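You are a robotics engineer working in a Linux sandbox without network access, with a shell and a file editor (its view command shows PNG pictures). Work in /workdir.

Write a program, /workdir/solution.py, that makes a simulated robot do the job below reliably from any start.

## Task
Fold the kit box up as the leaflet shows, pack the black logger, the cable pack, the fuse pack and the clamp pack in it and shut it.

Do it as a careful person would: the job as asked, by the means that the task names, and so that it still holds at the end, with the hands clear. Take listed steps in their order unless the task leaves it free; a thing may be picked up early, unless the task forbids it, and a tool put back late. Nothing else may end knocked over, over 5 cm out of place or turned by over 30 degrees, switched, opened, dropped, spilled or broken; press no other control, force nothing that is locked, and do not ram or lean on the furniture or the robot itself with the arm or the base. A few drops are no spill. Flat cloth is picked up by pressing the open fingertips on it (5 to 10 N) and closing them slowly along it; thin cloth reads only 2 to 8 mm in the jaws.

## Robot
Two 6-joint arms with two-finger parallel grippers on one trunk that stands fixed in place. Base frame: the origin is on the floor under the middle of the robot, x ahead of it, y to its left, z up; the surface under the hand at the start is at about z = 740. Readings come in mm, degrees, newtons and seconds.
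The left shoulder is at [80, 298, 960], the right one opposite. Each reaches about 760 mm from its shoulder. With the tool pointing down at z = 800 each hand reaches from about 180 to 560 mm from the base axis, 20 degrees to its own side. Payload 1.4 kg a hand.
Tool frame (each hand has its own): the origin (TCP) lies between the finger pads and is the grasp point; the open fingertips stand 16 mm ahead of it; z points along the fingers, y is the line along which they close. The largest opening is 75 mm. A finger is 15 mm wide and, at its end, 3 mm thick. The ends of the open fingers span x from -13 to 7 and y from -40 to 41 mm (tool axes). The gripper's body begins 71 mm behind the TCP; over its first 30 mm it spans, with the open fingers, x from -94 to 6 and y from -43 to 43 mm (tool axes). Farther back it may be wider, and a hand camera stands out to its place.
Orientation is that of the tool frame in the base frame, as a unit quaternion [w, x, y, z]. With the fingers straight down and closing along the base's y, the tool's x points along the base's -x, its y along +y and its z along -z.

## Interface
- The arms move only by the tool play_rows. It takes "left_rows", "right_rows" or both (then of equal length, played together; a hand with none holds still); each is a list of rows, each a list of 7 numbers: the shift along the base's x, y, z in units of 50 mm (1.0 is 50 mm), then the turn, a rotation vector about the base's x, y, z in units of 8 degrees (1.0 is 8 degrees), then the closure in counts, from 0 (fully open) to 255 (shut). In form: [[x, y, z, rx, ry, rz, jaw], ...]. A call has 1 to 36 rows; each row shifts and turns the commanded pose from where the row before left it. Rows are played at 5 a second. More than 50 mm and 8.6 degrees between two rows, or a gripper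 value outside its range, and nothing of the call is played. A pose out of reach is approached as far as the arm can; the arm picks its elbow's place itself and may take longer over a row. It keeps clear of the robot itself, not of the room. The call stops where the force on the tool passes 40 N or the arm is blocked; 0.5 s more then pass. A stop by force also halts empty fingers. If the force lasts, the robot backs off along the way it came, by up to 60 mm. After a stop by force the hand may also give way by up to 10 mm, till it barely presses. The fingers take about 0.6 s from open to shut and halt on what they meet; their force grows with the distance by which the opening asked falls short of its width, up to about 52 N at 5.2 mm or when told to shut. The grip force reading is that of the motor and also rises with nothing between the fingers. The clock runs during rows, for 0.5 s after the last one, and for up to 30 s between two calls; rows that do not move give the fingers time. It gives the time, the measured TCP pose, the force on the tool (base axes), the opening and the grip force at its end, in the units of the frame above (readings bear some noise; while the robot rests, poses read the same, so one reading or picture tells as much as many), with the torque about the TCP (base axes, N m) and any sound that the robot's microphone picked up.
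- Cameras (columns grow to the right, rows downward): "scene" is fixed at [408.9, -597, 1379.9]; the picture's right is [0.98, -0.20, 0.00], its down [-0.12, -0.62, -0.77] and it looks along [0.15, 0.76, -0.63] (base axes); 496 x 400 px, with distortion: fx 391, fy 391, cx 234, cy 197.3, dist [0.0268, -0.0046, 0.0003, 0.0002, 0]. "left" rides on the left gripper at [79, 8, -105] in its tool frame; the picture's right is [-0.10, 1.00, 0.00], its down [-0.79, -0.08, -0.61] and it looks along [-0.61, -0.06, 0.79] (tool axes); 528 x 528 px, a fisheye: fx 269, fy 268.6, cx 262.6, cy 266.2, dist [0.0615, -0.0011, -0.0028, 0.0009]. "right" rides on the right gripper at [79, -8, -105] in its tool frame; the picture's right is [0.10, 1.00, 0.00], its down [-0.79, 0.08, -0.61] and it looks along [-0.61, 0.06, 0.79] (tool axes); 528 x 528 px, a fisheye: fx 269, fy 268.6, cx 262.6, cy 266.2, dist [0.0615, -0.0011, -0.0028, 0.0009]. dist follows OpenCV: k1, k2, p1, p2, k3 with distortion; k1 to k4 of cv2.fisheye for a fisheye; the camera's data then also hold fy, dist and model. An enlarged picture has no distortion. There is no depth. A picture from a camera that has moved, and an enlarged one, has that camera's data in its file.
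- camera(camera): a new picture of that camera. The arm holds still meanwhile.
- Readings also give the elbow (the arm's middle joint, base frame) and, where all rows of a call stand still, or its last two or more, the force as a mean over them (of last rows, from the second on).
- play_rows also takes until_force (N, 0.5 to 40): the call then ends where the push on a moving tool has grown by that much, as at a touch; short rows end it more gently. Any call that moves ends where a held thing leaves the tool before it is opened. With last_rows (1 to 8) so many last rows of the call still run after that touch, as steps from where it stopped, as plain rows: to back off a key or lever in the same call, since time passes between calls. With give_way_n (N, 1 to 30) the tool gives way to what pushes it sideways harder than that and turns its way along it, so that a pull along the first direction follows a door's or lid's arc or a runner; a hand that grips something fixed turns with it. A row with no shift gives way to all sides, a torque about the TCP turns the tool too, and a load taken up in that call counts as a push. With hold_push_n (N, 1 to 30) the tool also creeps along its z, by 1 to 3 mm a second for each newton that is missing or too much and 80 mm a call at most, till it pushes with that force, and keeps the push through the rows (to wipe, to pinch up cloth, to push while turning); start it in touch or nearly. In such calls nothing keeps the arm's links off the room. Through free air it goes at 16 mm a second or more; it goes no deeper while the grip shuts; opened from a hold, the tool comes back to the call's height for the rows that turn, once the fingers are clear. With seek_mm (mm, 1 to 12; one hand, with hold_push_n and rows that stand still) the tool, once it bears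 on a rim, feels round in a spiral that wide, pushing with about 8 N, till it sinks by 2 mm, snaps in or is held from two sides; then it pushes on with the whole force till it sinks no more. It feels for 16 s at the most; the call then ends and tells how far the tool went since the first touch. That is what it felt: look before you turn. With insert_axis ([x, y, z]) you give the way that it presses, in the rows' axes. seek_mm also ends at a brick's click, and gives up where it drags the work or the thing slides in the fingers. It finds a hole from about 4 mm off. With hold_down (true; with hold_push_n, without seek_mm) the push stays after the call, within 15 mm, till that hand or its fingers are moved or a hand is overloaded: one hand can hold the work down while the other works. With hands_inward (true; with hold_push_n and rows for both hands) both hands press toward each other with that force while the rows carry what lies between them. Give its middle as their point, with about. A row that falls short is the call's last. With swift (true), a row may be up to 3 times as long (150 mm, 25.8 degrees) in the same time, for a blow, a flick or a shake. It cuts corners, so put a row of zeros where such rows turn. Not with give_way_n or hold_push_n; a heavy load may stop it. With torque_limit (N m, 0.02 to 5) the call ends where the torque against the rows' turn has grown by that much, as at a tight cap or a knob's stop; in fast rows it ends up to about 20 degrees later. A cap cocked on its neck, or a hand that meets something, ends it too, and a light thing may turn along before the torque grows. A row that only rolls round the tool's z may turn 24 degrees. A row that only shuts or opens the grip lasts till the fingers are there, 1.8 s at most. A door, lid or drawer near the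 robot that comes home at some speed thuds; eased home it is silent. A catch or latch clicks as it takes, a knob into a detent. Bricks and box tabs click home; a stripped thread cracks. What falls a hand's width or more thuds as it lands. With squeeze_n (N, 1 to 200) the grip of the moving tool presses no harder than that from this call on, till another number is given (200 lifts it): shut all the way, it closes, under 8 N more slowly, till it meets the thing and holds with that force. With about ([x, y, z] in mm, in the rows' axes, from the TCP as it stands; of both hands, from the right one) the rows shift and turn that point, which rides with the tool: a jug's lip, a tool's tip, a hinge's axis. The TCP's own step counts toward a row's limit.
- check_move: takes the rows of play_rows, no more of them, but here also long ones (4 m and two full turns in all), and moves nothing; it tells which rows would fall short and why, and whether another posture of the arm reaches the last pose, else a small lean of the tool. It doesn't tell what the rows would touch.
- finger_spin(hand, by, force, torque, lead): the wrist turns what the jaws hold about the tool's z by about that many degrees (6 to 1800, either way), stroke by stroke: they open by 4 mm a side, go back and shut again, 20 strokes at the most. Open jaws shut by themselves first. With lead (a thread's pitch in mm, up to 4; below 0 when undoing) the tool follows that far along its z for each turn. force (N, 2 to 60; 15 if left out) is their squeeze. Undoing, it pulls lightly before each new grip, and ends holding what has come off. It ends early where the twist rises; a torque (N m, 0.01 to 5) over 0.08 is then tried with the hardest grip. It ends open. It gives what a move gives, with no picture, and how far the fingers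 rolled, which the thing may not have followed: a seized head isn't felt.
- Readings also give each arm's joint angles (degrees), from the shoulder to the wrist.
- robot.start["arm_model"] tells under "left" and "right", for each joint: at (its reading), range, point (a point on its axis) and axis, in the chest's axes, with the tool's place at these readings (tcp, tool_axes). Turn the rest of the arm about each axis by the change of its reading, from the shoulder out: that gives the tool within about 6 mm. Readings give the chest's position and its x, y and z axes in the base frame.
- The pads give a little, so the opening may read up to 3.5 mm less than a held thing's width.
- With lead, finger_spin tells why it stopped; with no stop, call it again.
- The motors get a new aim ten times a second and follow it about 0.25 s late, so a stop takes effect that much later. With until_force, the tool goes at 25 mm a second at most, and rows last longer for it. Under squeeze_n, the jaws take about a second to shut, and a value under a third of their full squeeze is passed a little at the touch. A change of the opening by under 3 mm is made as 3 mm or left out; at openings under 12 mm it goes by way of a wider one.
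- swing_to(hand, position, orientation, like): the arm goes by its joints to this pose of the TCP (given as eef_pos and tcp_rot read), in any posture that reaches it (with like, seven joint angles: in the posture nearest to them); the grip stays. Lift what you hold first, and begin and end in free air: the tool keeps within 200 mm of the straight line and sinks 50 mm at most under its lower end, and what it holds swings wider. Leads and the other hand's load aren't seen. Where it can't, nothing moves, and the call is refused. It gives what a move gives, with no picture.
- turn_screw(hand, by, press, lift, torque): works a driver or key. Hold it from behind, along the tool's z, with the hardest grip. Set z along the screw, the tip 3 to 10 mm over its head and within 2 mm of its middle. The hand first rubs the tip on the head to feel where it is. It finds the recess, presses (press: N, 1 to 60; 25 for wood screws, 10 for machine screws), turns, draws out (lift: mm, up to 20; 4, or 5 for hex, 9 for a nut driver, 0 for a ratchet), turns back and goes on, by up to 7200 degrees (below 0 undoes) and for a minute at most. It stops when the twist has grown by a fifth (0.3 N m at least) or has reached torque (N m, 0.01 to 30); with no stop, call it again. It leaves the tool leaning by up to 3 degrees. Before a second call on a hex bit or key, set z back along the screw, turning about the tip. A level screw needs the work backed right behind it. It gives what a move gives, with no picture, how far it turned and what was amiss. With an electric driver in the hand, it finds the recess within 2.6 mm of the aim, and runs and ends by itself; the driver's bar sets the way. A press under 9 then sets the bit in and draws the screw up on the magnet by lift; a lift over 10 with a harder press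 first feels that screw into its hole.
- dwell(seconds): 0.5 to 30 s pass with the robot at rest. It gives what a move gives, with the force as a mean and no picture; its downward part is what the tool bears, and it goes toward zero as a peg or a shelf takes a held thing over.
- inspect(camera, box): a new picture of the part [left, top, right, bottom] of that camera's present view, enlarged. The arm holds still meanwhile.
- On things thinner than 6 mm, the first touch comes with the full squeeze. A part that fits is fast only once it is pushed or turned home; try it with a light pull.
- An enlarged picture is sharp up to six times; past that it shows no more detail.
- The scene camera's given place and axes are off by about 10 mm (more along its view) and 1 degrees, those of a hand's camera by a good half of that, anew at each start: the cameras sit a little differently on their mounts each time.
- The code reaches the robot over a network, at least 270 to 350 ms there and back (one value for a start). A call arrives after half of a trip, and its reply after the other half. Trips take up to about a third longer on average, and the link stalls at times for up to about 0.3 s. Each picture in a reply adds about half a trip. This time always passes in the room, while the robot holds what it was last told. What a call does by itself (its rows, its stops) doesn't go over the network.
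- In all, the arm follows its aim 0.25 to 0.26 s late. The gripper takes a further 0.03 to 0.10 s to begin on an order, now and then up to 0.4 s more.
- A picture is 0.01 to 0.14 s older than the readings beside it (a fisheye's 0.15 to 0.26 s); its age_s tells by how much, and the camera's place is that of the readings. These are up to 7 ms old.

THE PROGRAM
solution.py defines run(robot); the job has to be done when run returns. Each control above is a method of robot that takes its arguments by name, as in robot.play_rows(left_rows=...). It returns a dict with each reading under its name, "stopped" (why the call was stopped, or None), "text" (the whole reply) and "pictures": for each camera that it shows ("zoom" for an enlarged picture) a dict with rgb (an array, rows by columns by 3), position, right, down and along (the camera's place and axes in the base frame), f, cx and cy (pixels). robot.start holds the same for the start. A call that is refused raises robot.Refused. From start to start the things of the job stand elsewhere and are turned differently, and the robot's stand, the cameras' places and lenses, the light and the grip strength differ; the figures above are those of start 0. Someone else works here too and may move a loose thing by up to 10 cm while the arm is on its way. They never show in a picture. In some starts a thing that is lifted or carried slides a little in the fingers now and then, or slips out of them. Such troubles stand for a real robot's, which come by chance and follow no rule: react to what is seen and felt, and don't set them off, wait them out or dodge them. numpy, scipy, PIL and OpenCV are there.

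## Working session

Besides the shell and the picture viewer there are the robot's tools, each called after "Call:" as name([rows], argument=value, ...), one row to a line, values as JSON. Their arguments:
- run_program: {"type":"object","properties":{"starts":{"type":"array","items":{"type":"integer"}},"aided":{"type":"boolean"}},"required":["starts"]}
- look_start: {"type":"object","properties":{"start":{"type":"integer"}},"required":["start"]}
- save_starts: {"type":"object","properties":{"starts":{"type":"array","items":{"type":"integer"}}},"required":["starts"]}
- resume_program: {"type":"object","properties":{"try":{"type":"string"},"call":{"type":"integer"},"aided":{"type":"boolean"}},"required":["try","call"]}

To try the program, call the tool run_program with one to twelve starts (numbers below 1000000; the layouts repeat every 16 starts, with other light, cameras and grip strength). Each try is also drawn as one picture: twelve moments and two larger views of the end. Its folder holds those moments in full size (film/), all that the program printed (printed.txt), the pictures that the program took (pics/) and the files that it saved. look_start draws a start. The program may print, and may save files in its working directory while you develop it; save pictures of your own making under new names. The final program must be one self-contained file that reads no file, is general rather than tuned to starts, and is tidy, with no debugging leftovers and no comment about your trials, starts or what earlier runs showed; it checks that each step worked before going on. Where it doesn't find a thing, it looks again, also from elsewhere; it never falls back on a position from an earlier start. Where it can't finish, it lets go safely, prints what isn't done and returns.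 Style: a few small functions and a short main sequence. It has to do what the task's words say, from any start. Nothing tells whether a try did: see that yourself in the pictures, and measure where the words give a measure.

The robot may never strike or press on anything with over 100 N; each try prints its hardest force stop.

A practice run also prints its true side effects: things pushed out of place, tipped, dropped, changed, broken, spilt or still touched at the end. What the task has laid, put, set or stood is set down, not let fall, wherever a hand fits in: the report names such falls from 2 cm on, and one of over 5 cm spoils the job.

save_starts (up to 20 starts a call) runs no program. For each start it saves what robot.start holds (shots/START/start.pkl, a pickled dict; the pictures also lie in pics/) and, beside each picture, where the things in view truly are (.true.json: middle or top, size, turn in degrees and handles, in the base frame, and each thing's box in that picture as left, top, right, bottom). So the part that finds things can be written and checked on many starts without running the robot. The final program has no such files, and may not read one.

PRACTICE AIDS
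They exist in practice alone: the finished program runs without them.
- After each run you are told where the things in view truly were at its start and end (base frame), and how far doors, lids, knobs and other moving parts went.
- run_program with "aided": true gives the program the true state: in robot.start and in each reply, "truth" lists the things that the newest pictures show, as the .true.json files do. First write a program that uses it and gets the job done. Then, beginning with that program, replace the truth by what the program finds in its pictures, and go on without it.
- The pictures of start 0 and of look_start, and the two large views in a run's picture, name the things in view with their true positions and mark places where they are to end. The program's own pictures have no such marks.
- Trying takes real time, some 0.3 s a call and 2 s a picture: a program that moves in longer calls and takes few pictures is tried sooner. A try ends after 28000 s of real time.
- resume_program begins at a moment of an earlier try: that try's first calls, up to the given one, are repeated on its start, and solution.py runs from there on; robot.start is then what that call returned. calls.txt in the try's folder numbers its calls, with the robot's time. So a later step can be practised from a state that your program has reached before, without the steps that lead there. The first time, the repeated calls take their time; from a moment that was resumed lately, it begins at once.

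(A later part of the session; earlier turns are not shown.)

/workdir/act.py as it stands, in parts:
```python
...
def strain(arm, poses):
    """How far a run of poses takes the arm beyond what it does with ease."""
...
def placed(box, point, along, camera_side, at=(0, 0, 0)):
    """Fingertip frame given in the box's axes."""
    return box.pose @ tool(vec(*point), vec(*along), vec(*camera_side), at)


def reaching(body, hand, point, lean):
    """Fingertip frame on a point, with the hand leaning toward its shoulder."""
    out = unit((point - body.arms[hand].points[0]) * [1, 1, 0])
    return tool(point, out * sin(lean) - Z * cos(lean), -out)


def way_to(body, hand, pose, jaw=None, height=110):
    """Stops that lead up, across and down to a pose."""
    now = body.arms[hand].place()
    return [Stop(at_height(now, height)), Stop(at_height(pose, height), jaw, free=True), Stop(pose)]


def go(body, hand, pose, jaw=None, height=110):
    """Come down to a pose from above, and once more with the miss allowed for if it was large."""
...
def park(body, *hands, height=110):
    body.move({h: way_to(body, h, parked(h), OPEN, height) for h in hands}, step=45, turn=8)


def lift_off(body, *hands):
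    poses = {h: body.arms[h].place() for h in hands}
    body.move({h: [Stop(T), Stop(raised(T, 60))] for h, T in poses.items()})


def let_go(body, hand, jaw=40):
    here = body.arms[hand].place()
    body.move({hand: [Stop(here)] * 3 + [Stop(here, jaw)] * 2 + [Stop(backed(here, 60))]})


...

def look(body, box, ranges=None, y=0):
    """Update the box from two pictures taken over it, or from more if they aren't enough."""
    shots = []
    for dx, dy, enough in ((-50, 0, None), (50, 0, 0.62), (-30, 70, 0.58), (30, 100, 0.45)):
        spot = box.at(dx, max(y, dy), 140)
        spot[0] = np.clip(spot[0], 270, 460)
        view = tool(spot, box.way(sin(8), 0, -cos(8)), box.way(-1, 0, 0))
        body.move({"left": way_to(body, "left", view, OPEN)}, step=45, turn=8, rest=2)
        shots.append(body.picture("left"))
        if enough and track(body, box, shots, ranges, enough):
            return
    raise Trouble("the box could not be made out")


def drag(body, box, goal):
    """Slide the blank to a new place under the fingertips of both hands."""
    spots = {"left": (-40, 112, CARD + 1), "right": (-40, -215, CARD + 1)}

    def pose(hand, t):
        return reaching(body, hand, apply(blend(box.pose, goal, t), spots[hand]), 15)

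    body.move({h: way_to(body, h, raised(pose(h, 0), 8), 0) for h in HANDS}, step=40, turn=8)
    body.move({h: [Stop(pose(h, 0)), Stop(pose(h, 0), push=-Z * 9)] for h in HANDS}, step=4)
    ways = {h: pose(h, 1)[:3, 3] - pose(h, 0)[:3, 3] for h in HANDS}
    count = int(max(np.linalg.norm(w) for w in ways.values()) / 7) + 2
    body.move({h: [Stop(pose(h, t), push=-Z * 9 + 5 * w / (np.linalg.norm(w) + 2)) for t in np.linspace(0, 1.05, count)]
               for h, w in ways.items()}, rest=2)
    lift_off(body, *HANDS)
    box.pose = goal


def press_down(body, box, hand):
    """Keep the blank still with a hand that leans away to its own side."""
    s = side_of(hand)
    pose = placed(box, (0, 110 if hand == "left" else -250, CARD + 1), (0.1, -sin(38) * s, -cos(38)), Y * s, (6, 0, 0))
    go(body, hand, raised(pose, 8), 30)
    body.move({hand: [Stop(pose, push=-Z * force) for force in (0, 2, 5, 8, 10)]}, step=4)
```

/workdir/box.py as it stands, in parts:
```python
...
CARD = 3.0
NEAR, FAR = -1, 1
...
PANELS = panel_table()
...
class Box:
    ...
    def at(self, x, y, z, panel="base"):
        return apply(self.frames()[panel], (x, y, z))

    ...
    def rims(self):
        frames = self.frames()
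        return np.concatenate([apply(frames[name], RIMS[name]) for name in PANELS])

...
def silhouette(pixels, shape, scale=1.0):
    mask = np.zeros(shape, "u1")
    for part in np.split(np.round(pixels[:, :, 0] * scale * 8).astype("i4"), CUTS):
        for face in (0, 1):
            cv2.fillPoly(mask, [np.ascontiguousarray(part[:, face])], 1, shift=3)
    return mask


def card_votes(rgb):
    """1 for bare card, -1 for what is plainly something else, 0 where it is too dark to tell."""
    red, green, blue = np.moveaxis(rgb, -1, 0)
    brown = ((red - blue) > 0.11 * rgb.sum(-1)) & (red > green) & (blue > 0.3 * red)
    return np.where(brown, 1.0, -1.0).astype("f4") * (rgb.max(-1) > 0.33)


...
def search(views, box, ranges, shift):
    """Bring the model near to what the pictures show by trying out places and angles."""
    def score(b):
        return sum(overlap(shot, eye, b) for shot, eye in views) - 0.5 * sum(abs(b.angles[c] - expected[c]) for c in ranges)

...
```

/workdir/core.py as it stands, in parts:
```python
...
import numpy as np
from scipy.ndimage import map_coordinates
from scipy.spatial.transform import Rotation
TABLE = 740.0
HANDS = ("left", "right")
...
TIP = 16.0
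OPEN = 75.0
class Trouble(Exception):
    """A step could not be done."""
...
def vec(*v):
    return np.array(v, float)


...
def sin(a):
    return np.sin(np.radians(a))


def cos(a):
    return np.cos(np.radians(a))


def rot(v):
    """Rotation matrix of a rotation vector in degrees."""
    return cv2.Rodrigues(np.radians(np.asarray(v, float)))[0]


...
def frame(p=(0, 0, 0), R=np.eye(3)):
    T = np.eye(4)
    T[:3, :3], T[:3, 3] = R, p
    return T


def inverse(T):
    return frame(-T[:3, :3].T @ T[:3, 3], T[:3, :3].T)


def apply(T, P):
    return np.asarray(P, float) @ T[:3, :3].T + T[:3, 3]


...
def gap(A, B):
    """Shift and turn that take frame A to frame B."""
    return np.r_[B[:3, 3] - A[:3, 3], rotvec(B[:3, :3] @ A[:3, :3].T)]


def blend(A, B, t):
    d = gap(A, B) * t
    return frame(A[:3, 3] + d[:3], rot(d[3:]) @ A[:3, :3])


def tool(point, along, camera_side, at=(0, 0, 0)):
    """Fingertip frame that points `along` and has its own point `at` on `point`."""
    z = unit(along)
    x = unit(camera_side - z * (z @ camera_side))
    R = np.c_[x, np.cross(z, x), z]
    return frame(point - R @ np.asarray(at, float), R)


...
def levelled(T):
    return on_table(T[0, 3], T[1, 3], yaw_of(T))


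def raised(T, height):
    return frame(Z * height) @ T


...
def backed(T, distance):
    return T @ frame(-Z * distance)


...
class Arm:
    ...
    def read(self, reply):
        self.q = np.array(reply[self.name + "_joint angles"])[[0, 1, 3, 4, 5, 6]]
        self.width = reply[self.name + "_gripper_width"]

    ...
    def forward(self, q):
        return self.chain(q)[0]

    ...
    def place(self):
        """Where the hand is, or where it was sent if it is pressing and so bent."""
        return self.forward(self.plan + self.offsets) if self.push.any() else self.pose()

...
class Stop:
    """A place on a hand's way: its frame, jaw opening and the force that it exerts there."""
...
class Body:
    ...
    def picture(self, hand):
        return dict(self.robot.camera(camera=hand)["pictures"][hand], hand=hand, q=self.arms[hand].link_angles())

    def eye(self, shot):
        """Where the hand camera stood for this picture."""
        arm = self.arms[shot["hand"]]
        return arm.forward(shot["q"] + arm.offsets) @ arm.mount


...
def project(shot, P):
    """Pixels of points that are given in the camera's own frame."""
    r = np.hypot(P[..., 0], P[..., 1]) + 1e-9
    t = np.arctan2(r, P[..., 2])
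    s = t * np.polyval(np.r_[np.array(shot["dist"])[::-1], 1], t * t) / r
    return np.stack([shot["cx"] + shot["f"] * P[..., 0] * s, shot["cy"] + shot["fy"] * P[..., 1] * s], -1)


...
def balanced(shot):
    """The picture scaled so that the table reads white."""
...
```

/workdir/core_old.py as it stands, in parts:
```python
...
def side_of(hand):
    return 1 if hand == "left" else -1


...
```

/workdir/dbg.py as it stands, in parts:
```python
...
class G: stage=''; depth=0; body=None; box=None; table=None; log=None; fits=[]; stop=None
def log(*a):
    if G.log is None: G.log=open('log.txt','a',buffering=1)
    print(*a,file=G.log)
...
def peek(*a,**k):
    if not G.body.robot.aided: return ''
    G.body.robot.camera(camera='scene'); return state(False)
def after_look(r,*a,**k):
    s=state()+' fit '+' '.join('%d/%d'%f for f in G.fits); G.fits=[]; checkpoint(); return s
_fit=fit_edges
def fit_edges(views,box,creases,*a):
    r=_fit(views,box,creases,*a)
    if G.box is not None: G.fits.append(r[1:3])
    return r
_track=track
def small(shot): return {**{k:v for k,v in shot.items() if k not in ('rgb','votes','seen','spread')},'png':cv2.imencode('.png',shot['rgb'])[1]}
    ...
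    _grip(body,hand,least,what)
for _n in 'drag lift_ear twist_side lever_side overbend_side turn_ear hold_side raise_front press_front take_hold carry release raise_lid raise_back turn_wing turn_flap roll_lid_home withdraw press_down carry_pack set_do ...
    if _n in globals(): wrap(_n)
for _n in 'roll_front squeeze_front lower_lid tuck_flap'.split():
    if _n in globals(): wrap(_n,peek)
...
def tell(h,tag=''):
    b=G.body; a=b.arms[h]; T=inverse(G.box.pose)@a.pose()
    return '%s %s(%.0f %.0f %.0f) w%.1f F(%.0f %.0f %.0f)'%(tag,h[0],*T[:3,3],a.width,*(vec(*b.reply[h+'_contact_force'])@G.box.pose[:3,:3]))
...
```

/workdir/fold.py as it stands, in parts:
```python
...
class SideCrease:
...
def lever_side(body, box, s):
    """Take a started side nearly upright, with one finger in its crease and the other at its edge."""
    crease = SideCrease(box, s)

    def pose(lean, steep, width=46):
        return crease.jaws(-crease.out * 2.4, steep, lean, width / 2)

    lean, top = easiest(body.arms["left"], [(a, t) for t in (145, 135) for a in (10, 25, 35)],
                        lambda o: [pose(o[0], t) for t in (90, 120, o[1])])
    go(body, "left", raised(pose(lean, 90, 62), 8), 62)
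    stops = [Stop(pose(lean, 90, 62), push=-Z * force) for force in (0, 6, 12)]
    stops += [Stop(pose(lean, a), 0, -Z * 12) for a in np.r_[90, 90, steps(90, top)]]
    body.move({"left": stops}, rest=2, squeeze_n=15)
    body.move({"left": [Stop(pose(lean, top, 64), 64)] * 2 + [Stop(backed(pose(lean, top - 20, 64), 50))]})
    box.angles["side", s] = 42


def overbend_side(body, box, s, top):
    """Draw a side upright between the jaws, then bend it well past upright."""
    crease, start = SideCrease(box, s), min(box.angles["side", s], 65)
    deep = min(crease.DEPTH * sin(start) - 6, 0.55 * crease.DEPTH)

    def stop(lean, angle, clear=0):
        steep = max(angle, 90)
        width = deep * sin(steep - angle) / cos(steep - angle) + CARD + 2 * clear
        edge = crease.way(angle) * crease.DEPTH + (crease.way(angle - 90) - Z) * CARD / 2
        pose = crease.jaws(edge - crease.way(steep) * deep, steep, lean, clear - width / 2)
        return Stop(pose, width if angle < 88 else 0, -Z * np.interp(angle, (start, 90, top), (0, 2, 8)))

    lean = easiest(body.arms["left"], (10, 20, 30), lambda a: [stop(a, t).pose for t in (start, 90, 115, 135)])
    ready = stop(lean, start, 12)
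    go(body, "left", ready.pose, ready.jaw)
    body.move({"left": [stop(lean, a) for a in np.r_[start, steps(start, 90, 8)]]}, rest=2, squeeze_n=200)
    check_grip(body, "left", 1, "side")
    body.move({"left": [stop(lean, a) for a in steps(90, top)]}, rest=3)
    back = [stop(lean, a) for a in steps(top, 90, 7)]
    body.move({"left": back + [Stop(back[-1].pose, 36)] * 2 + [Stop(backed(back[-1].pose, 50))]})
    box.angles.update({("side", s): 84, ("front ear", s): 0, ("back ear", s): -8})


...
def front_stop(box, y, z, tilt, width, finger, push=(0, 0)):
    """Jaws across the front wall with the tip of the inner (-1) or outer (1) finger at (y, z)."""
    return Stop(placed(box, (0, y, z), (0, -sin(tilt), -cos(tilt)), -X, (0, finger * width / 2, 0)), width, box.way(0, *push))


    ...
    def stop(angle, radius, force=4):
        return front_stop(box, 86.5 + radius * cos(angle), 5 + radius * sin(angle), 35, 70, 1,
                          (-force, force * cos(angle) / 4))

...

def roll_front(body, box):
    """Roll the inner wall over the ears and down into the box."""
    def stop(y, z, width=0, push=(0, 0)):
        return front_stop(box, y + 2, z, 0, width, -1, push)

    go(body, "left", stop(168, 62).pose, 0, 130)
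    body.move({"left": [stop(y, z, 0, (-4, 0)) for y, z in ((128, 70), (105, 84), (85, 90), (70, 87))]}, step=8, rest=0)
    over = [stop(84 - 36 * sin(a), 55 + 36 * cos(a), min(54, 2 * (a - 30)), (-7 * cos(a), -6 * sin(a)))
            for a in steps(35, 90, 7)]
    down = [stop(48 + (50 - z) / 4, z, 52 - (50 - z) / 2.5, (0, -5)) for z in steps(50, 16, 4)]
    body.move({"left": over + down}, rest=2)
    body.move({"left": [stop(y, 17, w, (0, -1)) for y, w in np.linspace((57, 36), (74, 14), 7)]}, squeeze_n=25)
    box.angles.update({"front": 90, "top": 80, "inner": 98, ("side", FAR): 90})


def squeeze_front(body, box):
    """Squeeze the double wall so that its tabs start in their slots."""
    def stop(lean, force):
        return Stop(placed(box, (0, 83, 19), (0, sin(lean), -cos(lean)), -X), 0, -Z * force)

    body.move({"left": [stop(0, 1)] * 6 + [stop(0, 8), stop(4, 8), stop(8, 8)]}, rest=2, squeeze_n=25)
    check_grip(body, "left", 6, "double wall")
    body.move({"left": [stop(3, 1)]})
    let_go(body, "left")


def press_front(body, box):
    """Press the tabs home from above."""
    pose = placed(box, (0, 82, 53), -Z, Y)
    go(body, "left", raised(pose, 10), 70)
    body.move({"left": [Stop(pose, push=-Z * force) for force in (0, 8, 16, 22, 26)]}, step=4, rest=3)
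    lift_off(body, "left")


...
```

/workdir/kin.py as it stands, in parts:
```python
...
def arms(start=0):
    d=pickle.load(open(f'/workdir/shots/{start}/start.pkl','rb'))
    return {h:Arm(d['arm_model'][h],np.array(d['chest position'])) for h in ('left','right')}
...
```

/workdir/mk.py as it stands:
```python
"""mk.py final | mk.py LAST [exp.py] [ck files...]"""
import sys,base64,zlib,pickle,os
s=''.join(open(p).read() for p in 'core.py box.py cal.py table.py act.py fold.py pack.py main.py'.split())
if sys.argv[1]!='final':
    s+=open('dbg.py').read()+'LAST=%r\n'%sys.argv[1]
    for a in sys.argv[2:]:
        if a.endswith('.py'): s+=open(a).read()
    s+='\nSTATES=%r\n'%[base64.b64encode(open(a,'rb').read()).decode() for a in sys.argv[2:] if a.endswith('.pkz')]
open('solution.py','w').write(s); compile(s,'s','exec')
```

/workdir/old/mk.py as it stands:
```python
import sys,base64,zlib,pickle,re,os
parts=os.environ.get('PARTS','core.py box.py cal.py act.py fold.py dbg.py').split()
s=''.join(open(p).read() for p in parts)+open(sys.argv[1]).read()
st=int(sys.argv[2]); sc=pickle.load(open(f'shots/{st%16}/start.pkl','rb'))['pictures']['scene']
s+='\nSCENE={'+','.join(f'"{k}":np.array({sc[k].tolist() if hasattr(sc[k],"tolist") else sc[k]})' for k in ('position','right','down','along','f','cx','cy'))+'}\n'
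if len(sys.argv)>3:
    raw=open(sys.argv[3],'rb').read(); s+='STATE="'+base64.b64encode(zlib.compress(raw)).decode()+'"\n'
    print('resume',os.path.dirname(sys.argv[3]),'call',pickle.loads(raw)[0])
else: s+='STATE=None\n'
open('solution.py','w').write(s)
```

```bash
cd /workdir && mkdir -p old/exps && mv a[0-9]*.py e[0-9]*.py act_v1.py fold_v1.py fold_v2.py core_old.py pinch_old.py lay.py old/exps/ && python3 - <<'E'
import re
def sub(f,a,b):
    s=open(f).read(); assert s.count(a)==1,(f,a,s.count(a)); open(f,'w').write(s.replace(a,b))
def fn(f,name,new):
    s=open(f).read(); m=re.search(r'^(@\w+\n)?(def|class) %s\b.*?(?=\n\n\n|\Z)'%name,s,re.S|re.M); assert m,name
    open(f,'w').write(s[:m.start()]+new.strip('\n')+s[m.end():] + ('' if s[m.end():] else '\n'))
open('ed.py','w').write('''import re
def sub(f,a,b):
    s=open(f).read(); assert s.count(a)==1,(f,a,s.count(a)); open(f,'w').write(s.replace(a,b))
def fn(f,name,new):
    s=open(f).read(); m=re.search(r'^(@\\w+\\n)?(def|class) %s\\b.*?(?=\\n\\n\\n|\\n?\\Z)'%name,s,re.S|re.M); assert m,name
    open(f,'w').write(s[:m.start()]+new.strip('\\n')+s[m.end():] if new.strip() else s[:m.start()]+s[m.end():].lstrip('\\n'))
''')
from ed import *
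sub('core.py','import map_coordinates','import binary_fill_holes, map_coordinates')
fn('box.py','overlap','''
def covered(shot, eye, box):
    """A picture's votes for card, and the model's silhouette, both at half size."""
    if "votes" not in shot:
        votes = card_votes(balanced(shot))
        votes[binary_fill_holes(votes > 0)] = 1
        shot["votes"] = cv2.resize(votes, None, fx=0.5, fy=0.5, interpolation=cv2.INTER_AREA)
    pixels = project(shot, apply(inverse(eye), box.rims())) - 0.5
    return shot["votes"], silhouette(pixels, shot["votes"].shape, 0.5)


def overlap(views, box):
    return sum(float(np.multiply(*covered(shot, eye, box)).sum()) for shot, eye in views)


def agreement(views, box):
    """The share of the card in and round the model that the model accounts for."""
    pairs = [covered(shot, eye, box) for shot, eye in views]
    card = sum((votes.clip(0) * cv2.dilate(mask, np.ones((41, 41), "u1"))).sum() for votes, mask in pairs)
    return overlap(views, box) / (card + 100)
''')
sub('box.py','sum(overlap(shot, eye, b) for shot, eye in views) - 0.5','overlap(views, b) - 0.5')
fn('box.py','track','''
def track(body, box, shots, ranges, enough):
    """Update the box from pictures if the model agrees with them well `enough`.

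    `ranges` bounds the creases that may have moved much."""
    views, fits = [(shot, body.eye(shot)) for shot in shots], []
    creases = [c for c in PANELS if c in ranges or abs(box.angles[c]) > 2]
    doubt = [50, 50, 0.3, 0.1, 0.1, 20] + [10 if c in ranges else 3 for c in creases]
    for shift in (16, 50, 120):
        found = fit_edges(views, search(views, box, ranges, shift), creases, doubt, (10, 6, 4))[0]
        fits.append((agreement(views, found), found))
        if fits[-1][0] > 0.97:
            break
    share, found = max(fits, key=lambda fit: fit[0])
    if share > enough:
        box.pose, box.angles = levelled(found.pose), found.angles
    return share > enough
''')
fn('act.py','look','''
def look(body, box, ranges=None, y=0):
    """Update the box from two pictures taken over it, or from more if they aren't enough."""
    shots = []
    for dx, dy, enough in ((-10, 0, None), (55, 40, 0.955), (-60, 20, 0.945), (20, 70, 0.9)):
        spot = box.at(dx, min(y + dy, 120), 140)
        spot[0] = np.clip(spot[0], 270, 470)
        view = tool(spot, box.way(sin(8), 0, -cos(8)), box.way(-1, 0, 0))
        body.move({"left": way_to(body, "left", view, OPEN)}, step=45, turn=8, rest=2)
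        shots.append(body.picture("left"))
        if enough and track(body, box, shots, ranges or {}, enough):
            return
    raise Trouble("the box could not be made out")
''')
fn('act.py','drag','''
def drag(body, box, goal):
    """Slide the blank to a new place under the fingertips of both hands."""
    def poses(hand, spot):
        points = np.array([apply(blend(box.pose, goal, t), (*spot, CARD + 1)) for t in shares])
        way = points[-1] - points[0]
        lag = np.outer(np.minimum(1, 3 * shares), way / (np.linalg.norm(way) + 5))
        return [Stop(reaching(body, hand, p + 8 * d, 15), push=5 * d - Z * 9) for p, d in zip(points, lag)]

    def cost(hand, stops):
        ends = [stops[0].pose, stops[-1].pose]
        return strain(body.arms[hand], ends) + sum(max(0, 275 - T[0, 3]) for T in ends)

    miss = gap(box.pose, goal)
    shares = np.linspace(0, 1, int((np.linalg.norm(miss[:2]) + 3 * abs(miss[5])) / 7) + 3)
    spots = {"left": ((-40, 112), (40, 112)), "right": ((-40, -215), (10, -215), (60, -215), (60, -270), (20, -112))}
    ways = {h: min((poses(h, spot) for spot in spots[h]), key=lambda stops: cost(h, stops)) for h in HANDS}
    body.move({h: way_to(body, h, raised(ways[h][0].pose, 8), 0) for h in HANDS}, step=40, turn=8)
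    body.move({h: [Stop(ways[h][0].pose), ways[h][0]] for h in HANDS}, step=4)
    body.move(ways, rest=2)
    lift_off(body, *HANDS)
    box.pose = goal
''')
fn('act.py','press_down','''
def press_down(body, box, hand):
    """Keep the blank still with a hand that leans away to its own side."""
    spot = (-20, 125 if hand == "left" else -285, CARD + 2)
    pose = placed(box, spot, (0.1, -sin(38) * side_of(hand), -cos(38)), -X)
    go(body, hand, raised(pose, 8), 0)
    body.move({hand: [Stop(pose, push=-Z * force) for force in (0, 2, 5, 8, 11)]}, step=4)
''')
sub('fold.py','''    body.move({"left": [Stop(pose(lean, top, 64), 64)] * 2 + [Stop(backed(pose(lean, top - 20, 64), 50))]})
''','''    back = [Stop(raised(pose(lean, top - a), a / 10), push=-Z * force) for a, force in ((0, 6), (8, 2), (16, 0), (30, 0))]
    free = raised(pose(lean, top - 30, 66), 5)
    body.move({"left": back + [Stop(free, 66)] * 2 + [Stop(backed(free, 50))]})
''')
sub('fold.py','ready = stop(lean, start, 12)','ready = stop(lean, start, 16)')
fn('fold.py','roll_front','''
def roll_front(body, box):
    """Roll the inner wall over the ears and down into the box, with the outer finger behind the front wall."""
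    if box.angles["top"] + box.angles["inner"] < 30:
        lead = [(170, 62, 0, 0), (130, 70, 0, 0), (107, 84, 10, 20), (87, 90, 20, 50), (72, 87, 25, 68), (68, 85, 25, 68),
                (68, 85, 25, 68), (59, 75, 25, 62)]
    else:
        lead = [(125, 92, 45, 70), (45, 92, 45, 70), (49, 75, 37, 62)]
    down = [(54, 65, 25, 56), (53, 55, 25, 51), (54, 42, 18, 46), (57, 28, 9, 40), (61, 16, 0, 35)]
    go(body, "left", front_stop(box, *lead[0], -1).pose, lead[0][3], 130)
    stops = [front_stop(box, *p, -1, (-3, 0)) for p in lead[1:]] + [front_stop(box, *p, -1, (0, -5)) for p in down]
    body.move({"left": stops}, step=6, turn=4, rest=2)
    body.move({"left": [front_stop(box, y, 17, 0, w, -1, (0, -1)) for y, w in np.linspace((61, 35), (76, 14), 7)]},
              squeeze_n=25)
''')
s=open('dbg.py').read()
s=s.replace("""' fit '+' '.join('%d/%d'%f for f in G.fits)""","""' a '+' '.join('%.3f'%f for f in G.fits)""")
a=s.index('_fit=fit_edges'); b=s.index('_track=track')
s=s[:a]+'''_agr=agreement
def agreement(views,box):
    r=_agr(views,box); G.fits.append(r); return r
'''+s[b:]
open('dbg.py','w').write(s)
E
cat > e1.py <<'E'
def experiment(body,box,table):
    log(tell('right'))
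    held=body.arms['right'].place()
    body.move({"right": [Stop(held, push=-Z * 18)]})
    mv=body.move
    def move(ways,**k):
        mv(ways,**k); log(tell('left'),peek())
    body.move=move
    roll_front(body,box); squeeze_front(body,box); body.move=mv
    park(body, "left"); let_go(body, "right"); park(body, "right")
    box.angles.update({"front": 90, "top": 80, "inner": 98, ("side", FAR): 90})
    look(body, box); press_front(body, box); log(body.clicks,peek())
    park(body,'left')
    # probe self collision
    a=body.arms['left']; tcp=frame((0,0,-TIP))
    for x,y in ((230,0),(230,60),(260,0),(260,-60),(230,120),(230,200),(230,300),(260,300),(220,380),(250,400),(290,300)):
        out=[]
        for tilt in (12,0,-12):
          for yaw in (-90,-45,0,45,90):
            T=frame((x,y,TABLE+25),rot(Z*yaw))@tool(vec(0,0,0),vec(sin(tilt),0,-cos(tilt)),-X)
            mid=raised(T,100); d1=gap(a.forward(a.aim)@tcp,mid@tcp); d2=gap(mid@tcp,T@tcp)
            r=body.robot.robot.check_move(left_rows=[[*map(float,d/[50,50,50,8,8,8]),0] for d in (d1,d2)])
            t=r['text']
            if (x,y,tilt,yaw) in ((230,0,12,0),(290,300,12,0)): log(t[:500])
            out.append(('B' if 'itself' in t or 'body' in t else 'x' if 'short' in t and 'none' not in t.lower() and 'no row' not in t.lower() else '.')+'%-2d'%min(99,strain(a,[T])))
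          out.append('|')
        log(x,y,*out)
E
python3 mk.py front e1.py runs/087_start0/ck_0340.pkz
```

```text
(no output)
```

Call:
resume_program(try="087_start0", call=340, aided=true)

```text
start 0: the program ran to its end; ended at 944 s after 24 calls; force stops 0; side effects: none; picture: runs/089_start0/film.png
truly, at the start (base frame, mm): kit box middle [523.0, 170.0, 741.0], turned -173.0 degrees; black logger middle [376.0, -225.0, 749.0], turned -36.0 degrees; kit box inside top [524.0, 168.0, 743.0], turned -173.0 degrees; cable pack middle [596.0, -217.0, 749.0], turned 20.0 degrees; fuse pack middle [368.0, 373.0, 748.0], turned 26.0 degrees; clamp pack middle [637.0, 454.0, 749.0], turned 5.0 degrees; kit box right lid wing middle [444.0, -61.0, 741.0], turned to 0.0 degrees (shut 90.0, open 0.0); kit box right back ear middle [421.0, 47.0, 741.0], turned to 0.0 degrees (shut 90.0, open 0.0); kit box right front ear middle [395.0, 268.0, 741.0], turned to -0.0 degrees (shut 90.0, open 0.0); kit box lid middle [549.0, -46.0, 741.0], turned to 0.0 degrees (shut 90.0, open 0.0); kit box right side middle [408.0, 157.0, 741.0], turned to 0.0 degrees (shut 90.0, open 0.0); kit box lid flap middle [560.0, -147.0, 741.0], turned to 0.0 degrees (shut 90.0, open 0.0); kit box back wall middle [536.0, 60.0, 741.0], turned to -0.0 degrees (shut 90.0, open 0.0); kit box wall top middle [507.0, 308.0, 741.0], turned to -0.0 degrees (shut 90.0, open 0.0); kit box front wall middle [511.0, 281.0, 741.0], turned to -0.0 degrees (shut 90.0, open 0.0); kit box inner wall middle [504.0, 336.0, 741.0], turned to -0.0 degrees (shut 90.0, open 0.0)
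truly, at the end (base frame, mm): kit box middle [405.0, 167.0, 741.0], turned 176.0 degrees; black logger middle [373.0, -225.0, 749.0], turned 0.0 degrees; kit box inside top [405.0, 166.0, 743.0], turned 176.0 degrees; cable pack middle [596.0, -217.0, 749.0], turned 20.0 degrees; fuse pack middle [353.0, 436.0, 748.0], turned 1.0 degrees; clamp pack middle [637.0, 454.0, 749.0], turned 5.0 degrees; kit box right side middle [309.0, 175.0, 766.0], turned to 77.9 degrees (shut 90.0, open 0.0); kit box inner wall middle [412.0, 259.0, 795.0], turned to 55.2 degrees (shut 90.0, open 0.0); kit box right front ear middle [344.0, 256.0, 772.0], turned to 89.0 degrees (shut 90.0, open 0.0); kit box wall top middle [414.0, 283.0, 783.0], turned to 53.0 degrees (shut 90.0, open 0.0); kit box right back ear middle [329.0, 89.0, 771.0], turned to 88.8 degrees (shut 90.0, open 0.0); kit box front wall middle [413.0, 269.0, 761.0], turned to 51.8 degrees (shut 90.0, open 0.0); kit box left front ear middle [476.0, 247.0, 769.0], turned to 87.6 degrees (shut 90.0, open 0.0); kit box left side middle [499.0, 160.0, 766.0], turned to 84.8 degrees (shut 90.0, open 0.0); kit box back wall middle [397.0, 56.0, 742.0], turned to 0.1 degrees (shut 90.0, open 0.0); kit box left back ear middle [466.0, 70.0, 768.0], turned to 71.2 degrees (shut 90.0, open 0.0)
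truly, parts that move: kit box right lid wing turns from 90 (shut) to 0 (open) degrees: 0 at the start, 0 to 0.8 on the way, 0.7 at the end; kit box right back ear turns from 90 (shut) to 0 (open) degrees: 0 at the start, 0 to 88.9 on the way, 88.8 at the end; kit box right front ear turns from 90 (shut) to 0 (open) degrees: -0 at the start, -0 to 92.3 on the way, 89 at the end; kit box lid turns from 90 (shut) to 0 (open) degrees: 0 at the start, -0.1 to 0 on the way, -0.1 at the end; kit box right side turns from 90 (shut) to 0 (open) degrees: 0 at the start, 0 to 90.2 on the way, 77.9 at the end; kit box lid flap turns from 90 (shut) to 0 (open) degrees: 0 at the start, 0 to 1.1 on the way, 1.1 at the end; kit box back wall turns from 90 (shut) to 0 (open) degrees: -0 at the start, -0 to 0.2 on the way, 0.1 at the end; kit box wall top turns from 90 (shut) to 0 (open) degrees: -0 at the start, -0 to 97.9 on the way, 53 at the end
CRASH heckpoint
    open('ck_%04d.pkz'%b.robot.n,'wb').write(zlib.compress(pickle.dumps((b.robot.n,b.reply['clock'],G.stage,dump(b),dump(G.box),dump(G.table)))))
                                                           ~~~~~~~~~~~~^^^^^^^^^^^^^^^^^^^^^^^^^^^^^^^^^^^^^^^^^^^^^^^^^^^^^^^^^^^^^^^^^^^^^^^^
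_pickle.PicklingError: Can't pickle <class '<run_path>.Body'>: import of module '<run_path>' failed
```

```bash
cd /workdir && cut -c1-260 $(ls -d runs/* | tail -1)/log.txt
```

```text
resumed 340 front
 r(-97 -25 8) w2.2 F(1 -2 21)
 l(-1 170 64) w0.0 F(-0 -0 1) /(405 167 -4) front=/39 s-=/90 fe-=/89 s+=/84~ fe+=/88
 l(-3 71 17) w35.1 F(-2 0 6) /(405 167 -4) front=/90 top=/98 inner=/45 s-=/90 fe-=/90 s+=/90 fe+=/92
 l(-3 80 16) w20.4 F(0 0 1) /(405 167 -4) front=/89 top=/89 inner=/73 s-=/90 fe-=/90 s+=/89 fe+=/90
341 roll_front  /(405 167 -4) front=/89 top=/89 inner=/73 s-=/90 fe-=/90 s+=/89 fe+=/90
 l(-4 78 17) w20.4 F(-3 5 6) /(405 167 -4) front=/91 top=/81 inner=/82 s-=/90 fe-=/92 s+=/89 fe+=/92
w20.4  l(-3 82 19) w13.3 F(4 1 -1) /(405 167 -4) front=/90 top=/69 inner=/105 s-=/90 fe-=/91 s+=/88 fe+=/91
 l(3 76 88) w40.0 F(-0 0 -1) /(405 167 -4) front=/52 top=/54 inner=/56 s-=/90 fe-=/89 s+=/85 fe+=/88
348 squeeze_front  /(405 167 -4) front=/52 top=/54 inner=/56 s-=/90 fe-=/89 s+=/85 fe+=/88
Traceback (most recent call last):
  File "solution.py", line 1768, in run
    if 'experiment' in globals(): experiment(G.body,G.box,G.table)
                                  ~~~~~~~~~~^^^^^^^^^^^^^^^^^^^^^^
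  File "solution.py", line 1793, in experiment
    look(body, box); press_front(body, box); log(body.clicks,peek())
    ~~~~^^^^^^^^^^^
  File "solution.py", line 1719, in g
    log(n,name,args,after(r,*a,**k) if after else '')
                    ~~~~~^^^^^^^^^^
  File "solution.py", line 1726, in after_look
    s=state()+' a '+' '.join('%.3f'%f for f in G.fits); G.fits=[]; checkpoint(); return s
                                                                   ~~~~~~~~~~^^
  File "solution.py", line 1694, in checkpoint
    open('ck_%04d.pkz'%b.robot.n,'wb').write(zlib.compress(pickle.dumps((b.robot.n,b.reply['clock'],G.stage,dump(b),dump(G.box),dump(G.table)))))
                                                           ~~~~~~~~~~~~^^^^^^^^^^^^^^^^^^^^^^^^^^^^^^^^^^^^^^^^^^^^^^^^^^^^^^^^^^^^^^^^^^^^^^^^
_pickle.PicklingError: Can't pickle <class '<run_path>.Body'>: import of module '<run_path>' failed
```

```bash
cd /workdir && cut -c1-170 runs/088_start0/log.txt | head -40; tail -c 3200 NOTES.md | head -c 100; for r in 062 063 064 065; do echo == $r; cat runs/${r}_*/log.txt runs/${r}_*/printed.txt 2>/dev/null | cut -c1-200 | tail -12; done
```

```text
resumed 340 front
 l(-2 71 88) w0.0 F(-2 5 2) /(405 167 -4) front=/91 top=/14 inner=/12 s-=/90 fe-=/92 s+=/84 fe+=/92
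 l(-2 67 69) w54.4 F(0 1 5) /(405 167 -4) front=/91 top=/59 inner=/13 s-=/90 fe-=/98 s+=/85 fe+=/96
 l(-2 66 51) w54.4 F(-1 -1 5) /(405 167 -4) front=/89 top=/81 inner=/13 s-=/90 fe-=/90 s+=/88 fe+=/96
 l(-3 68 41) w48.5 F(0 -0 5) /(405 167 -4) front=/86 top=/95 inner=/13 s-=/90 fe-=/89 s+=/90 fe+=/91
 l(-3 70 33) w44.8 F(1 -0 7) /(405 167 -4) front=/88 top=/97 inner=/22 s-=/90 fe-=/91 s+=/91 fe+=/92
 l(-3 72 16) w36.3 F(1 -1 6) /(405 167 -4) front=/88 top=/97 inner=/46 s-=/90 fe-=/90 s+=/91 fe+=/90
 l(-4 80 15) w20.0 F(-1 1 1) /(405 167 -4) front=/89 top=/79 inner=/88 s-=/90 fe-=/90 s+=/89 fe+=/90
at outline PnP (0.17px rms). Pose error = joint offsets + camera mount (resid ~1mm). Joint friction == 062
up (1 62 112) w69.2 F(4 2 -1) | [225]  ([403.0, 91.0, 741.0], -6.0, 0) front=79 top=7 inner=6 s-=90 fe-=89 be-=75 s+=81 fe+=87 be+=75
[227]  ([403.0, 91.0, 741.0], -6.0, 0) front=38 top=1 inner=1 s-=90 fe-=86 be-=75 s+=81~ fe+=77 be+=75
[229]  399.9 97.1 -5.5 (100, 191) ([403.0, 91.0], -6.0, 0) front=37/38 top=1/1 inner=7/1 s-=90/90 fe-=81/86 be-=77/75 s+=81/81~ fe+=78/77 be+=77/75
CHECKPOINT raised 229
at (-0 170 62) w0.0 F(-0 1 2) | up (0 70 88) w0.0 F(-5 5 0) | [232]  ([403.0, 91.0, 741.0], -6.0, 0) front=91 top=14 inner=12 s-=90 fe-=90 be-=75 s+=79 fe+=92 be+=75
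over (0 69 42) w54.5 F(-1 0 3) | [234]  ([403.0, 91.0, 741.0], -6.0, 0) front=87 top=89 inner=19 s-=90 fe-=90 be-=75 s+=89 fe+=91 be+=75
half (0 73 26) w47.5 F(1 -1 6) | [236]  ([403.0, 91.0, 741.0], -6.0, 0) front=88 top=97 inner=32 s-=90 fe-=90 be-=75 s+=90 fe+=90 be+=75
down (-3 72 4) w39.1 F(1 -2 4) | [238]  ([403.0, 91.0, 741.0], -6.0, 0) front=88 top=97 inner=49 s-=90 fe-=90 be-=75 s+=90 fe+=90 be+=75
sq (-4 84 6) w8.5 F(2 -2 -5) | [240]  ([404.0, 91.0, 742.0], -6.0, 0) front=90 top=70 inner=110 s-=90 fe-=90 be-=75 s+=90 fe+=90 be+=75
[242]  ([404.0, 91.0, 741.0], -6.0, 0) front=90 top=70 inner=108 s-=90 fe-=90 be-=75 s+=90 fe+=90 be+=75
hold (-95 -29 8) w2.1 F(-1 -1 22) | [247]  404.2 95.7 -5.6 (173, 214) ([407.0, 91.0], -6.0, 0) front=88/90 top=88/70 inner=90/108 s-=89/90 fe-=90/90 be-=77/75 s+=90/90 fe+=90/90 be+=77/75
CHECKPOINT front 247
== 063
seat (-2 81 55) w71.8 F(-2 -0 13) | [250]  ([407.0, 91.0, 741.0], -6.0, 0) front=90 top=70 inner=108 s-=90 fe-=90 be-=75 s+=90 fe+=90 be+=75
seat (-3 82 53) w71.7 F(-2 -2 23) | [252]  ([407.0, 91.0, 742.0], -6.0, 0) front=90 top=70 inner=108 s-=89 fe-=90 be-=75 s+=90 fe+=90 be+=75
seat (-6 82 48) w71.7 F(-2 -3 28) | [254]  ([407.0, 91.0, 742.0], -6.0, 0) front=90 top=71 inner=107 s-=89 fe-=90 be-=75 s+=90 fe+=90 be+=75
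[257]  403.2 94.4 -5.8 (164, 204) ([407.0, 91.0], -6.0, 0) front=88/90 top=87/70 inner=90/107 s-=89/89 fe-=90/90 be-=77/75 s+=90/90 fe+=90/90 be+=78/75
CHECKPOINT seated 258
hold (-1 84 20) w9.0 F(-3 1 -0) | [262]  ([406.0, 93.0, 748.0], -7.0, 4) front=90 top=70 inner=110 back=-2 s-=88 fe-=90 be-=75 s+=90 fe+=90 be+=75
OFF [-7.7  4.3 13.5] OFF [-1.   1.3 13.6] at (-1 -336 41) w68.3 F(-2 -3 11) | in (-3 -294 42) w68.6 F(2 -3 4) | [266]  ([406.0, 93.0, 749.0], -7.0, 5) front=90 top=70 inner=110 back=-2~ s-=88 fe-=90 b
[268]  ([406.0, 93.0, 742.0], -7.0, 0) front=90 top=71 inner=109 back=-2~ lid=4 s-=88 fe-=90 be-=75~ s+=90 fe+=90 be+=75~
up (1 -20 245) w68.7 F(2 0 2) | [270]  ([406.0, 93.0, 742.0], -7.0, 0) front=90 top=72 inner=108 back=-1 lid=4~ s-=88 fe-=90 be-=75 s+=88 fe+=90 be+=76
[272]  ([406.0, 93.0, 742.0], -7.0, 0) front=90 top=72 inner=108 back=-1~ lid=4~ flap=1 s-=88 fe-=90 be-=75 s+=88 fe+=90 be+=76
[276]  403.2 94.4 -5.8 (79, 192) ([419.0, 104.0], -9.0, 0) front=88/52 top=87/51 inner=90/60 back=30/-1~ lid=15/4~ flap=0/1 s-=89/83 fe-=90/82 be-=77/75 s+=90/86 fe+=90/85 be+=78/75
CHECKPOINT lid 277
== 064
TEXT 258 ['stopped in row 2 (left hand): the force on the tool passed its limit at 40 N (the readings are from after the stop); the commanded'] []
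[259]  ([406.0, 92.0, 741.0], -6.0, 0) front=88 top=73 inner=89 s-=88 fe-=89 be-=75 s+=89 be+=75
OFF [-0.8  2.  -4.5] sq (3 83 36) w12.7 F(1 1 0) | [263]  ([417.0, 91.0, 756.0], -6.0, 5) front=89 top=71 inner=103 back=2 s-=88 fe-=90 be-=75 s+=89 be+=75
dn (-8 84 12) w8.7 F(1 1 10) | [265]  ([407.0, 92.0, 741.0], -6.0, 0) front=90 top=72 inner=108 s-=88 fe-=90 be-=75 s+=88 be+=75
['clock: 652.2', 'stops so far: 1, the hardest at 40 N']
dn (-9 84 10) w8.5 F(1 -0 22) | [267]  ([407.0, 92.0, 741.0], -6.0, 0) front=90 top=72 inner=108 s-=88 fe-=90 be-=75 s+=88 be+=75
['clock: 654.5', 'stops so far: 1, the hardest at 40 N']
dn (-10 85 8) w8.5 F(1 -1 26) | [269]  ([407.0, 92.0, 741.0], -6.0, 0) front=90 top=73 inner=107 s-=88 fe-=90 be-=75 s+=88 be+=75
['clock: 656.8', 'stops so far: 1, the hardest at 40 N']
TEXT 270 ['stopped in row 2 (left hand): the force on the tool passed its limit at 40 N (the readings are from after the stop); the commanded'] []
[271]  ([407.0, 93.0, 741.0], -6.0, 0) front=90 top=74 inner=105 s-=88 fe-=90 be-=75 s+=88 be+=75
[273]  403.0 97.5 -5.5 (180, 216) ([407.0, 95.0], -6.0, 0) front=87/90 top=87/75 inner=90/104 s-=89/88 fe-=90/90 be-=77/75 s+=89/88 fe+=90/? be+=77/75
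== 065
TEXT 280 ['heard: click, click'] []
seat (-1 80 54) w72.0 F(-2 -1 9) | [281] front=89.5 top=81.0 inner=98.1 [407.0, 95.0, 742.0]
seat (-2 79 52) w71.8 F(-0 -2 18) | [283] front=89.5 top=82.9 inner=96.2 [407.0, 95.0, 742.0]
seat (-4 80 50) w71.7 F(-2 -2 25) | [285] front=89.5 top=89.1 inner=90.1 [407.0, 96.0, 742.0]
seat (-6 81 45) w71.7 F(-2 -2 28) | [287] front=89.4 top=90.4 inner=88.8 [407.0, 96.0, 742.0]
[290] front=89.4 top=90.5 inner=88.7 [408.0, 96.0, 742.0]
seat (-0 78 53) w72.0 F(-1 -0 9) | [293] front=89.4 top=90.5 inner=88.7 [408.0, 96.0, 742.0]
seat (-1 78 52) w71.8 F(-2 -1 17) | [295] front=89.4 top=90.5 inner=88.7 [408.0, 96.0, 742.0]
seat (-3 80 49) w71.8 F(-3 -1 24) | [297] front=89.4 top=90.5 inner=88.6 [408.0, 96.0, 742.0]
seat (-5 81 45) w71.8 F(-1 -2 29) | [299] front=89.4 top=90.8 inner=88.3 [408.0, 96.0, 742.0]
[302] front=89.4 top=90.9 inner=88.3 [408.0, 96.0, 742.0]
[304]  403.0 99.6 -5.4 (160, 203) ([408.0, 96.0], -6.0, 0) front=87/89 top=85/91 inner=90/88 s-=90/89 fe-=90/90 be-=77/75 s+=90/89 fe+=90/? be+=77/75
```

```bash
cd /workdir && grep -ln "click\|seat" old/exps/e*.py | tr '\n' ' '; ls runs/065_*/; cut -c1-150 runs/065_*/printed.txt | head -14; grep -n "def roll_front" -A22 old/exps/fold_v2.py | cut -c1-200; grep -n "def seat\|def lock_front\|def squeeze" -A16 old/exps/fold_v2.py old/*.py | cut -c1-200 | head -40
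```

```text
old/exps/e35.py old/exps/e37.py old/exps/e42.py calls.txt
film
film.png
pics
printed.txt
shot_278.pkl
shot_304.pkl
solution.py
[278]  403.4 101.2 -5.3 (180, 220) ([407.0, 95.0], -6.0, 0) front=88/90 top=87/75 inner=90/104 s-=88/88 fe-=90/90 be-=77/75 s+=89/88 fe+=90/? be+=77/7
TEXT 280 ['heard: click, click'] []
seat (-1 80 54) w72.0 F(-2 -1 9) | [281] front=89.5 top=81.0 inner=98.1 [407.0, 95.0, 742.0]
seat (-2 79 52) w71.8 F(-0 -2 18) | [283] front=89.5 top=82.9 inner=96.2 [407.0, 95.0, 742.0]
seat (-4 80 50) w71.7 F(-2 -2 25) | [285] front=89.5 top=89.1 inner=90.1 [407.0, 96.0, 742.0]
seat (-6 81 45) w71.7 F(-2 -2 28) | [287] front=89.4 top=90.4 inner=88.8 [407.0, 96.0, 742.0]
[290] front=89.4 top=90.5 inner=88.7 [408.0, 96.0, 742.0]
seat (-0 78 53) w72.0 F(-1 -0 9) | [293] front=89.4 top=90.5 inner=88.7 [408.0, 96.0, 742.0]
seat (-1 78 52) w71.8 F(-2 -1 17) | [295] front=89.4 top=90.5 inner=88.7 [408.0, 96.0, 742.0]
seat (-3 80 49) w71.8 F(-3 -1 24) | [297] front=89.4 top=90.5 inner=88.6 [408.0, 96.0, 742.0]
seat (-5 81 45) w71.8 F(-1 -2 29) | [299] front=89.4 top=90.8 inner=88.3 [408.0, 96.0, 742.0]
[302] front=89.4 top=90.9 inner=88.3 [408.0, 96.0, 742.0]
[304]  403.0 99.6 -5.4 (160, 203) ([408.0, 96.0], -6.0, 0) front=87/89 top=85/91 inner=90/88 s-=90/89 fe-=90/90 be-=77/75 s+=90/89 fe+=90/? be+=77/75
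162:def roll_front(body, box, hand):
163-    """Roll the inner wall over the ears and squeeze its tabs home."""
164-    BOX[0]=box
165-    def stop(y, z, width=0, push=(0, 0)):
166-        return front_stop(box, y + 2, z, 0, width, -1, push)
167-
168-    go(body, hand, stop(162, 62).pose, 0, 130); tell(body,box,hand,'at')
169-    body.move({hand: [stop(y, z, 0, (-4, 0)) for y, z in ((125, 66), (105, 76), (85, 82), (70, 82))]}, step=8, rest=0); tell(body,box,hand,'up'); snap(body)
170-    over = [stop(85 - 35 * sin(a), 54 + 35 * cos(a), min(56, 2 * (a - 30)), (-8 * cos(a), -12 * sin(a))) for a in steps(40, 90, 7)]
171-    down = [stop(50 + (50 - z) / 5, z, 54, (2, -11)) for z in steps(50, 16, 4)]
172-    body.move({hand: over}, rest=0); tell(body,box,hand,'over'); snap(body)
173-    body.move({hand: down}, rest=2); tell(body,box,hand,'down'); snap(body)
174-    bear_down(body, hand, down[-1], (16, 21, 26, 31), 12); snap(body)
175-    shut = [stop(y, 16, w, (0, -4)) for y, w in zip(steps(58, 76, 3), np.linspace(48, 8, 8))]
176-    body.move({hand: shut + [Stop(shut[-1].pose, 0)]}, rest=5, squeeze_n=200); tell(body,box,hand,'sq'); snap(body)
177-    here = body.arms[hand].pose()
178-    body.move({hand: [Stop(here, 40)] * 3 + [Stop(raised(here, 70))]}); snap(body)
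179-
180-
181-def hold_side(body, box, hand, s, y, force=18, lean=30):
182-    """Keep the box still and one side upright, with a hand that leans away to its own side."""
183-    away = side_of(hand)
184-
old/fold.py:213:def squeeze_front(body, box, hand):
old/fold.py-214-    """Squeeze the double wall so that its tabs start in their slots."""
old/fold.py-215-    def squeezing(lean, force):
old/fold.py-216-        return Stop(placed(box, (0, 83, 19), (0, sin(lean), -cos(lean)), -X), 0, -Z * force)
old/fold.py-217-
old/fold.py-218-    body.move({hand: [squeezing(0, 1)] * 6 + [squeezing(0, 8), squeezing(4, 8), squeezing(8, 8)]}, rest=2, squeeze_n=25); tell(body,box,hand,'sq'); snap(body)
old/fold.py-219-    body.move({hand: [squeezing(3, 1)]})
old/fold.py-220-    let_go(body, hand)
old/fold.py-221-
old/fold.py-222-
old/fold.py-223-def press_front(body, box, hand):
old/fold.py-224-    """Press the tabs home from above."""
old/fold.py-225-    pose = placed(box, (0, 82, 53), -Z, Y)
old/fold.py-226-    go(body, hand, raised(pose, 10), 70)
old/fold.py-227-    body.move({hand: [Stop(pose, push=-Z * force) for force in (0, 8, 16, 22, 26)]}, step=4, rest=3); tell(body,box,hand,'seat'); snap(body)
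old/fold.py-228-    lift_off(body, hand)
old/fold.py-229-
```

```bash
cd /workdir && cut -c1-220 old/exps/e37.py | head -24; for r in 066 067; do echo == $r; cut -c1-150 runs/${r}_*/printed.txt | head -16; done
```

```text
def run(robot):
    body,box=refresh(robot,274); L,R=body.arms['left'],body.arms['right']
    look(body,box,'left'); show(body,box)
    F=lambda:fine(body,'front','top','inner')
    for y in (82,77):
        pose = placed(box, (0, y, 54), -Z, Y)
        go(body,'left',raised(pose,10),70)
        for force in (8,16,26,32):
            body.move({'left':[Stop(pose),Stop(pose,push=-Z*force)] if force==8 else [Stop(pose,push=-Z*force)]},step=4,rest=3); tell(body,box,'left','seat'); F()
        zoom(body,'left',L.pose()[:3,3],120)
        lift_off(body,'left'); F()
    look(body,box,'left'); show(body,box)
    zoom(body,'left',box.at(-50,78,3),30)
== 066
OFF [-2.1  2.2 -1.8] sq (-2 84 17) w9.9 F(1 -0 1) | [251] front=89.7 top=77.2 inner=103.1 [407.0, 91.0, 742.0]
roll6 (-4 83 15) w9.4 F(-2 4 10) | [254] front=90.5 top=79.4 inner=101.1 [407.0, 91.0, 741.0]
roll12 (-2 74 15) w10.8 F(0 3 10) | [256] front=90.5 top=80.3 inner=100.2 [407.0, 80.0, 741.0]
roll18 (-0 73 15) w14.4 F(-2 3 12) | [258] front=90.5 top=81.4 inner=99.1 [407.0, 78.0, 741.0]
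roll24 (-1 75 14) w18.8 F(-0 4 9) | [260] front=90.5 top=81.9 inner=98.6 [407.0, 78.0, 741.0]
[262] front=89.5 top=81.1 inner=97.9 [407.0, 86.0, 742.0]
dict_keys(['stopped', 'text', 'clock', 'left_eef_pos', 'left_tcp_rot', 'left_contact_force', 'left_ft_torque', 'left_gripper_width', 'left_grip_force'
== 067
[311]  403.2 99.5 -5.5 (166, 205) ([408.0, 96.0], -6.0, 0) front=87/89 top=87/91 inner=90/88 s-=89/89 fe-=90/90 be-=77/75 s+=90/89 fe+=90/? be+=77/75
hold (-1 82 21) w9.0 F(-4 0 1) | [315]  ([409.0, 103.0, 772.0], -6.0, 21) front=90 top=91 inner=90 back=-2 s-=89 fe-=90 be-=75 s+=89 be+=75
at (-3 -292 144) w72.0 F(2 -2 -2) | [317]  ([409.0, 103.0, 773.0], -6.0, 21) front=90 top=91 inner=90 back=-2~ s-=89 fe-=90 be-=75~ s+=89 be+=75~
sq (-1 -294 143) w2.1 F(-2 3 0) | [320]  ([408.0, 98.0, 742.0], -6.0, 0) front=90 top=91 inner=90 back=-2~ lid=19 flap=4 s-=89 fe-=90 be-=75~ s+=89 be
CHECKPOINT flap 320
20 20 (-3 -276 134) w2.0 F(0 0 -3) | [322]  ([408.0, 97.0, 745.0], -6.0, 2) front=90 top=91 inner=90 back=-2~ lid=24 flap=2 s-=89 fe-=90 be-=75~ s+=89
45 5 (-1 -244 171) w2.0 F(-0 0 -4) | [324]  ([408.0, 97.0, 746.0], -6.0, 3) front=90 top=91 inner=90 back=-2~ lid=38 flap=-2 s-=89 fe-=90 be-=75~ s+=8
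60 5 (0 -195 200) w2.0 F(-4 -1 -4) | [326]  ([409.0, 96.0, 746.0], -6.0, 3) front=90 top=91 inner=90 back=-2~ lid=54 flap=-3 s-=89 fe-=90 be-=75~ s+=8
30 50 (1 -163 204) w2.0 F(-2 -3 -3) | [328]  ([409.0, 95.0, 744.0], -5.0, 2) front=90 top=91 inner=90 back=-2~ lid=66 s-=89 fe-=90 be-=75~ s+=89 be+=7
10 90 (-1 -105 191) w2.0 F(-2 -6 -1) | [330]  ([409.0, 95.0, 741.0], -5.0, 0) front=90 top=91 inner=90 back=-2~ lid=95 s-=89 fe-=90 be-=75~ s+=89 be+=
10 100 (-2 -85 183) w2.0 F(-2 -6 0) | [332]  ([409.0, 95.0, 741.0], -5.0, 0) front=90 top=91 inner=90 back=-2~ lid=106 flap=-3 s-=89 fe-=90 be-=75~ s+
10 55 (7 -214 181) w2.0 F(2 3 -1) | [334]  ([410.0, 94.0, 744.0], -5.0, 2) front=90 top=91 inner=90 back=-2~ lid=59 s-=89 fe-=90 be-=75~ s+=89 be+=75~
[336]  ([410.0, 94.0, 742.0], -5.0, 0) front=90 top=91 inner=90 lid=59~ s-=89 fe-=90 be-=75 s+=89 be+=76
[338]  ([410.0, 94.0, 742.0], -5.0, 0) front=90 top=91 inner=90 lid=59~ s-=89 fe-=90 be-=75 s+=89 be+=76
```

```bash
cd /workdir && python3 - <<'E'
from ed import *
sub('fold.py','(57, 28, 9, 40), (61, 16, 0, 35)]','(57, 28, 9, 40), (60, 16, 0, 36), (60, 8, 0, 36)]')
sub('fold.py','''    body.move({"left": [front_stop(box, y, 17, 0, w, -1, (0, -1)) for y, w in np.linspace((61, 35), (76, 14), 7)]},
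              squeeze_n=25)
''','''    stops = [front_stop(box, y, 8, 0, w, -1, (0, -2)) for y, w in np.linspace((60, 36), (79, 9), 8)]
    body.move({"left": stops + [Stop(stops[-1].pose, 0, -Z * 2)]}, rest=5, squeeze_n=200)
    if not 6 < body.arms["left"].width < 12:
        raise Trouble("the inner wall did not roll in")
''')
fn('fold.py','squeeze_front','''
def squeeze_front(body, box):
    """Squeeze the double wall higher up and rock it inward, so that its tabs start in their slots."""
    def stop(lean, force, width=0):
        return Stop(placed(box, (0, 83, 19), (0, sin(lean), -cos(lean)), -X), width, -Z * force)

    body.move({"left": [Stop(body.arms["left"].place(), 24)] * 2 + [stop(0, 0, 24)] * 3})
    body.move({"left": [stop(0, 1)] * 7 + [stop(0, 8), stop(4, 8), stop(8, 8)]}, rest=2, squeeze_n=25)
    body.move({"left": [stop(3, 1)]})
    let_go(body, "left")
''')
sub('e1.py','body.move=mv\n','del body.move\n')
sub('e1.py',"log(tell('left'),peek())","log(tell('left'),peek()[14:50])")
E
python3 mk.py front e1.py runs/087_start0/ck_0340.pkz
```

```text
(no output)
```

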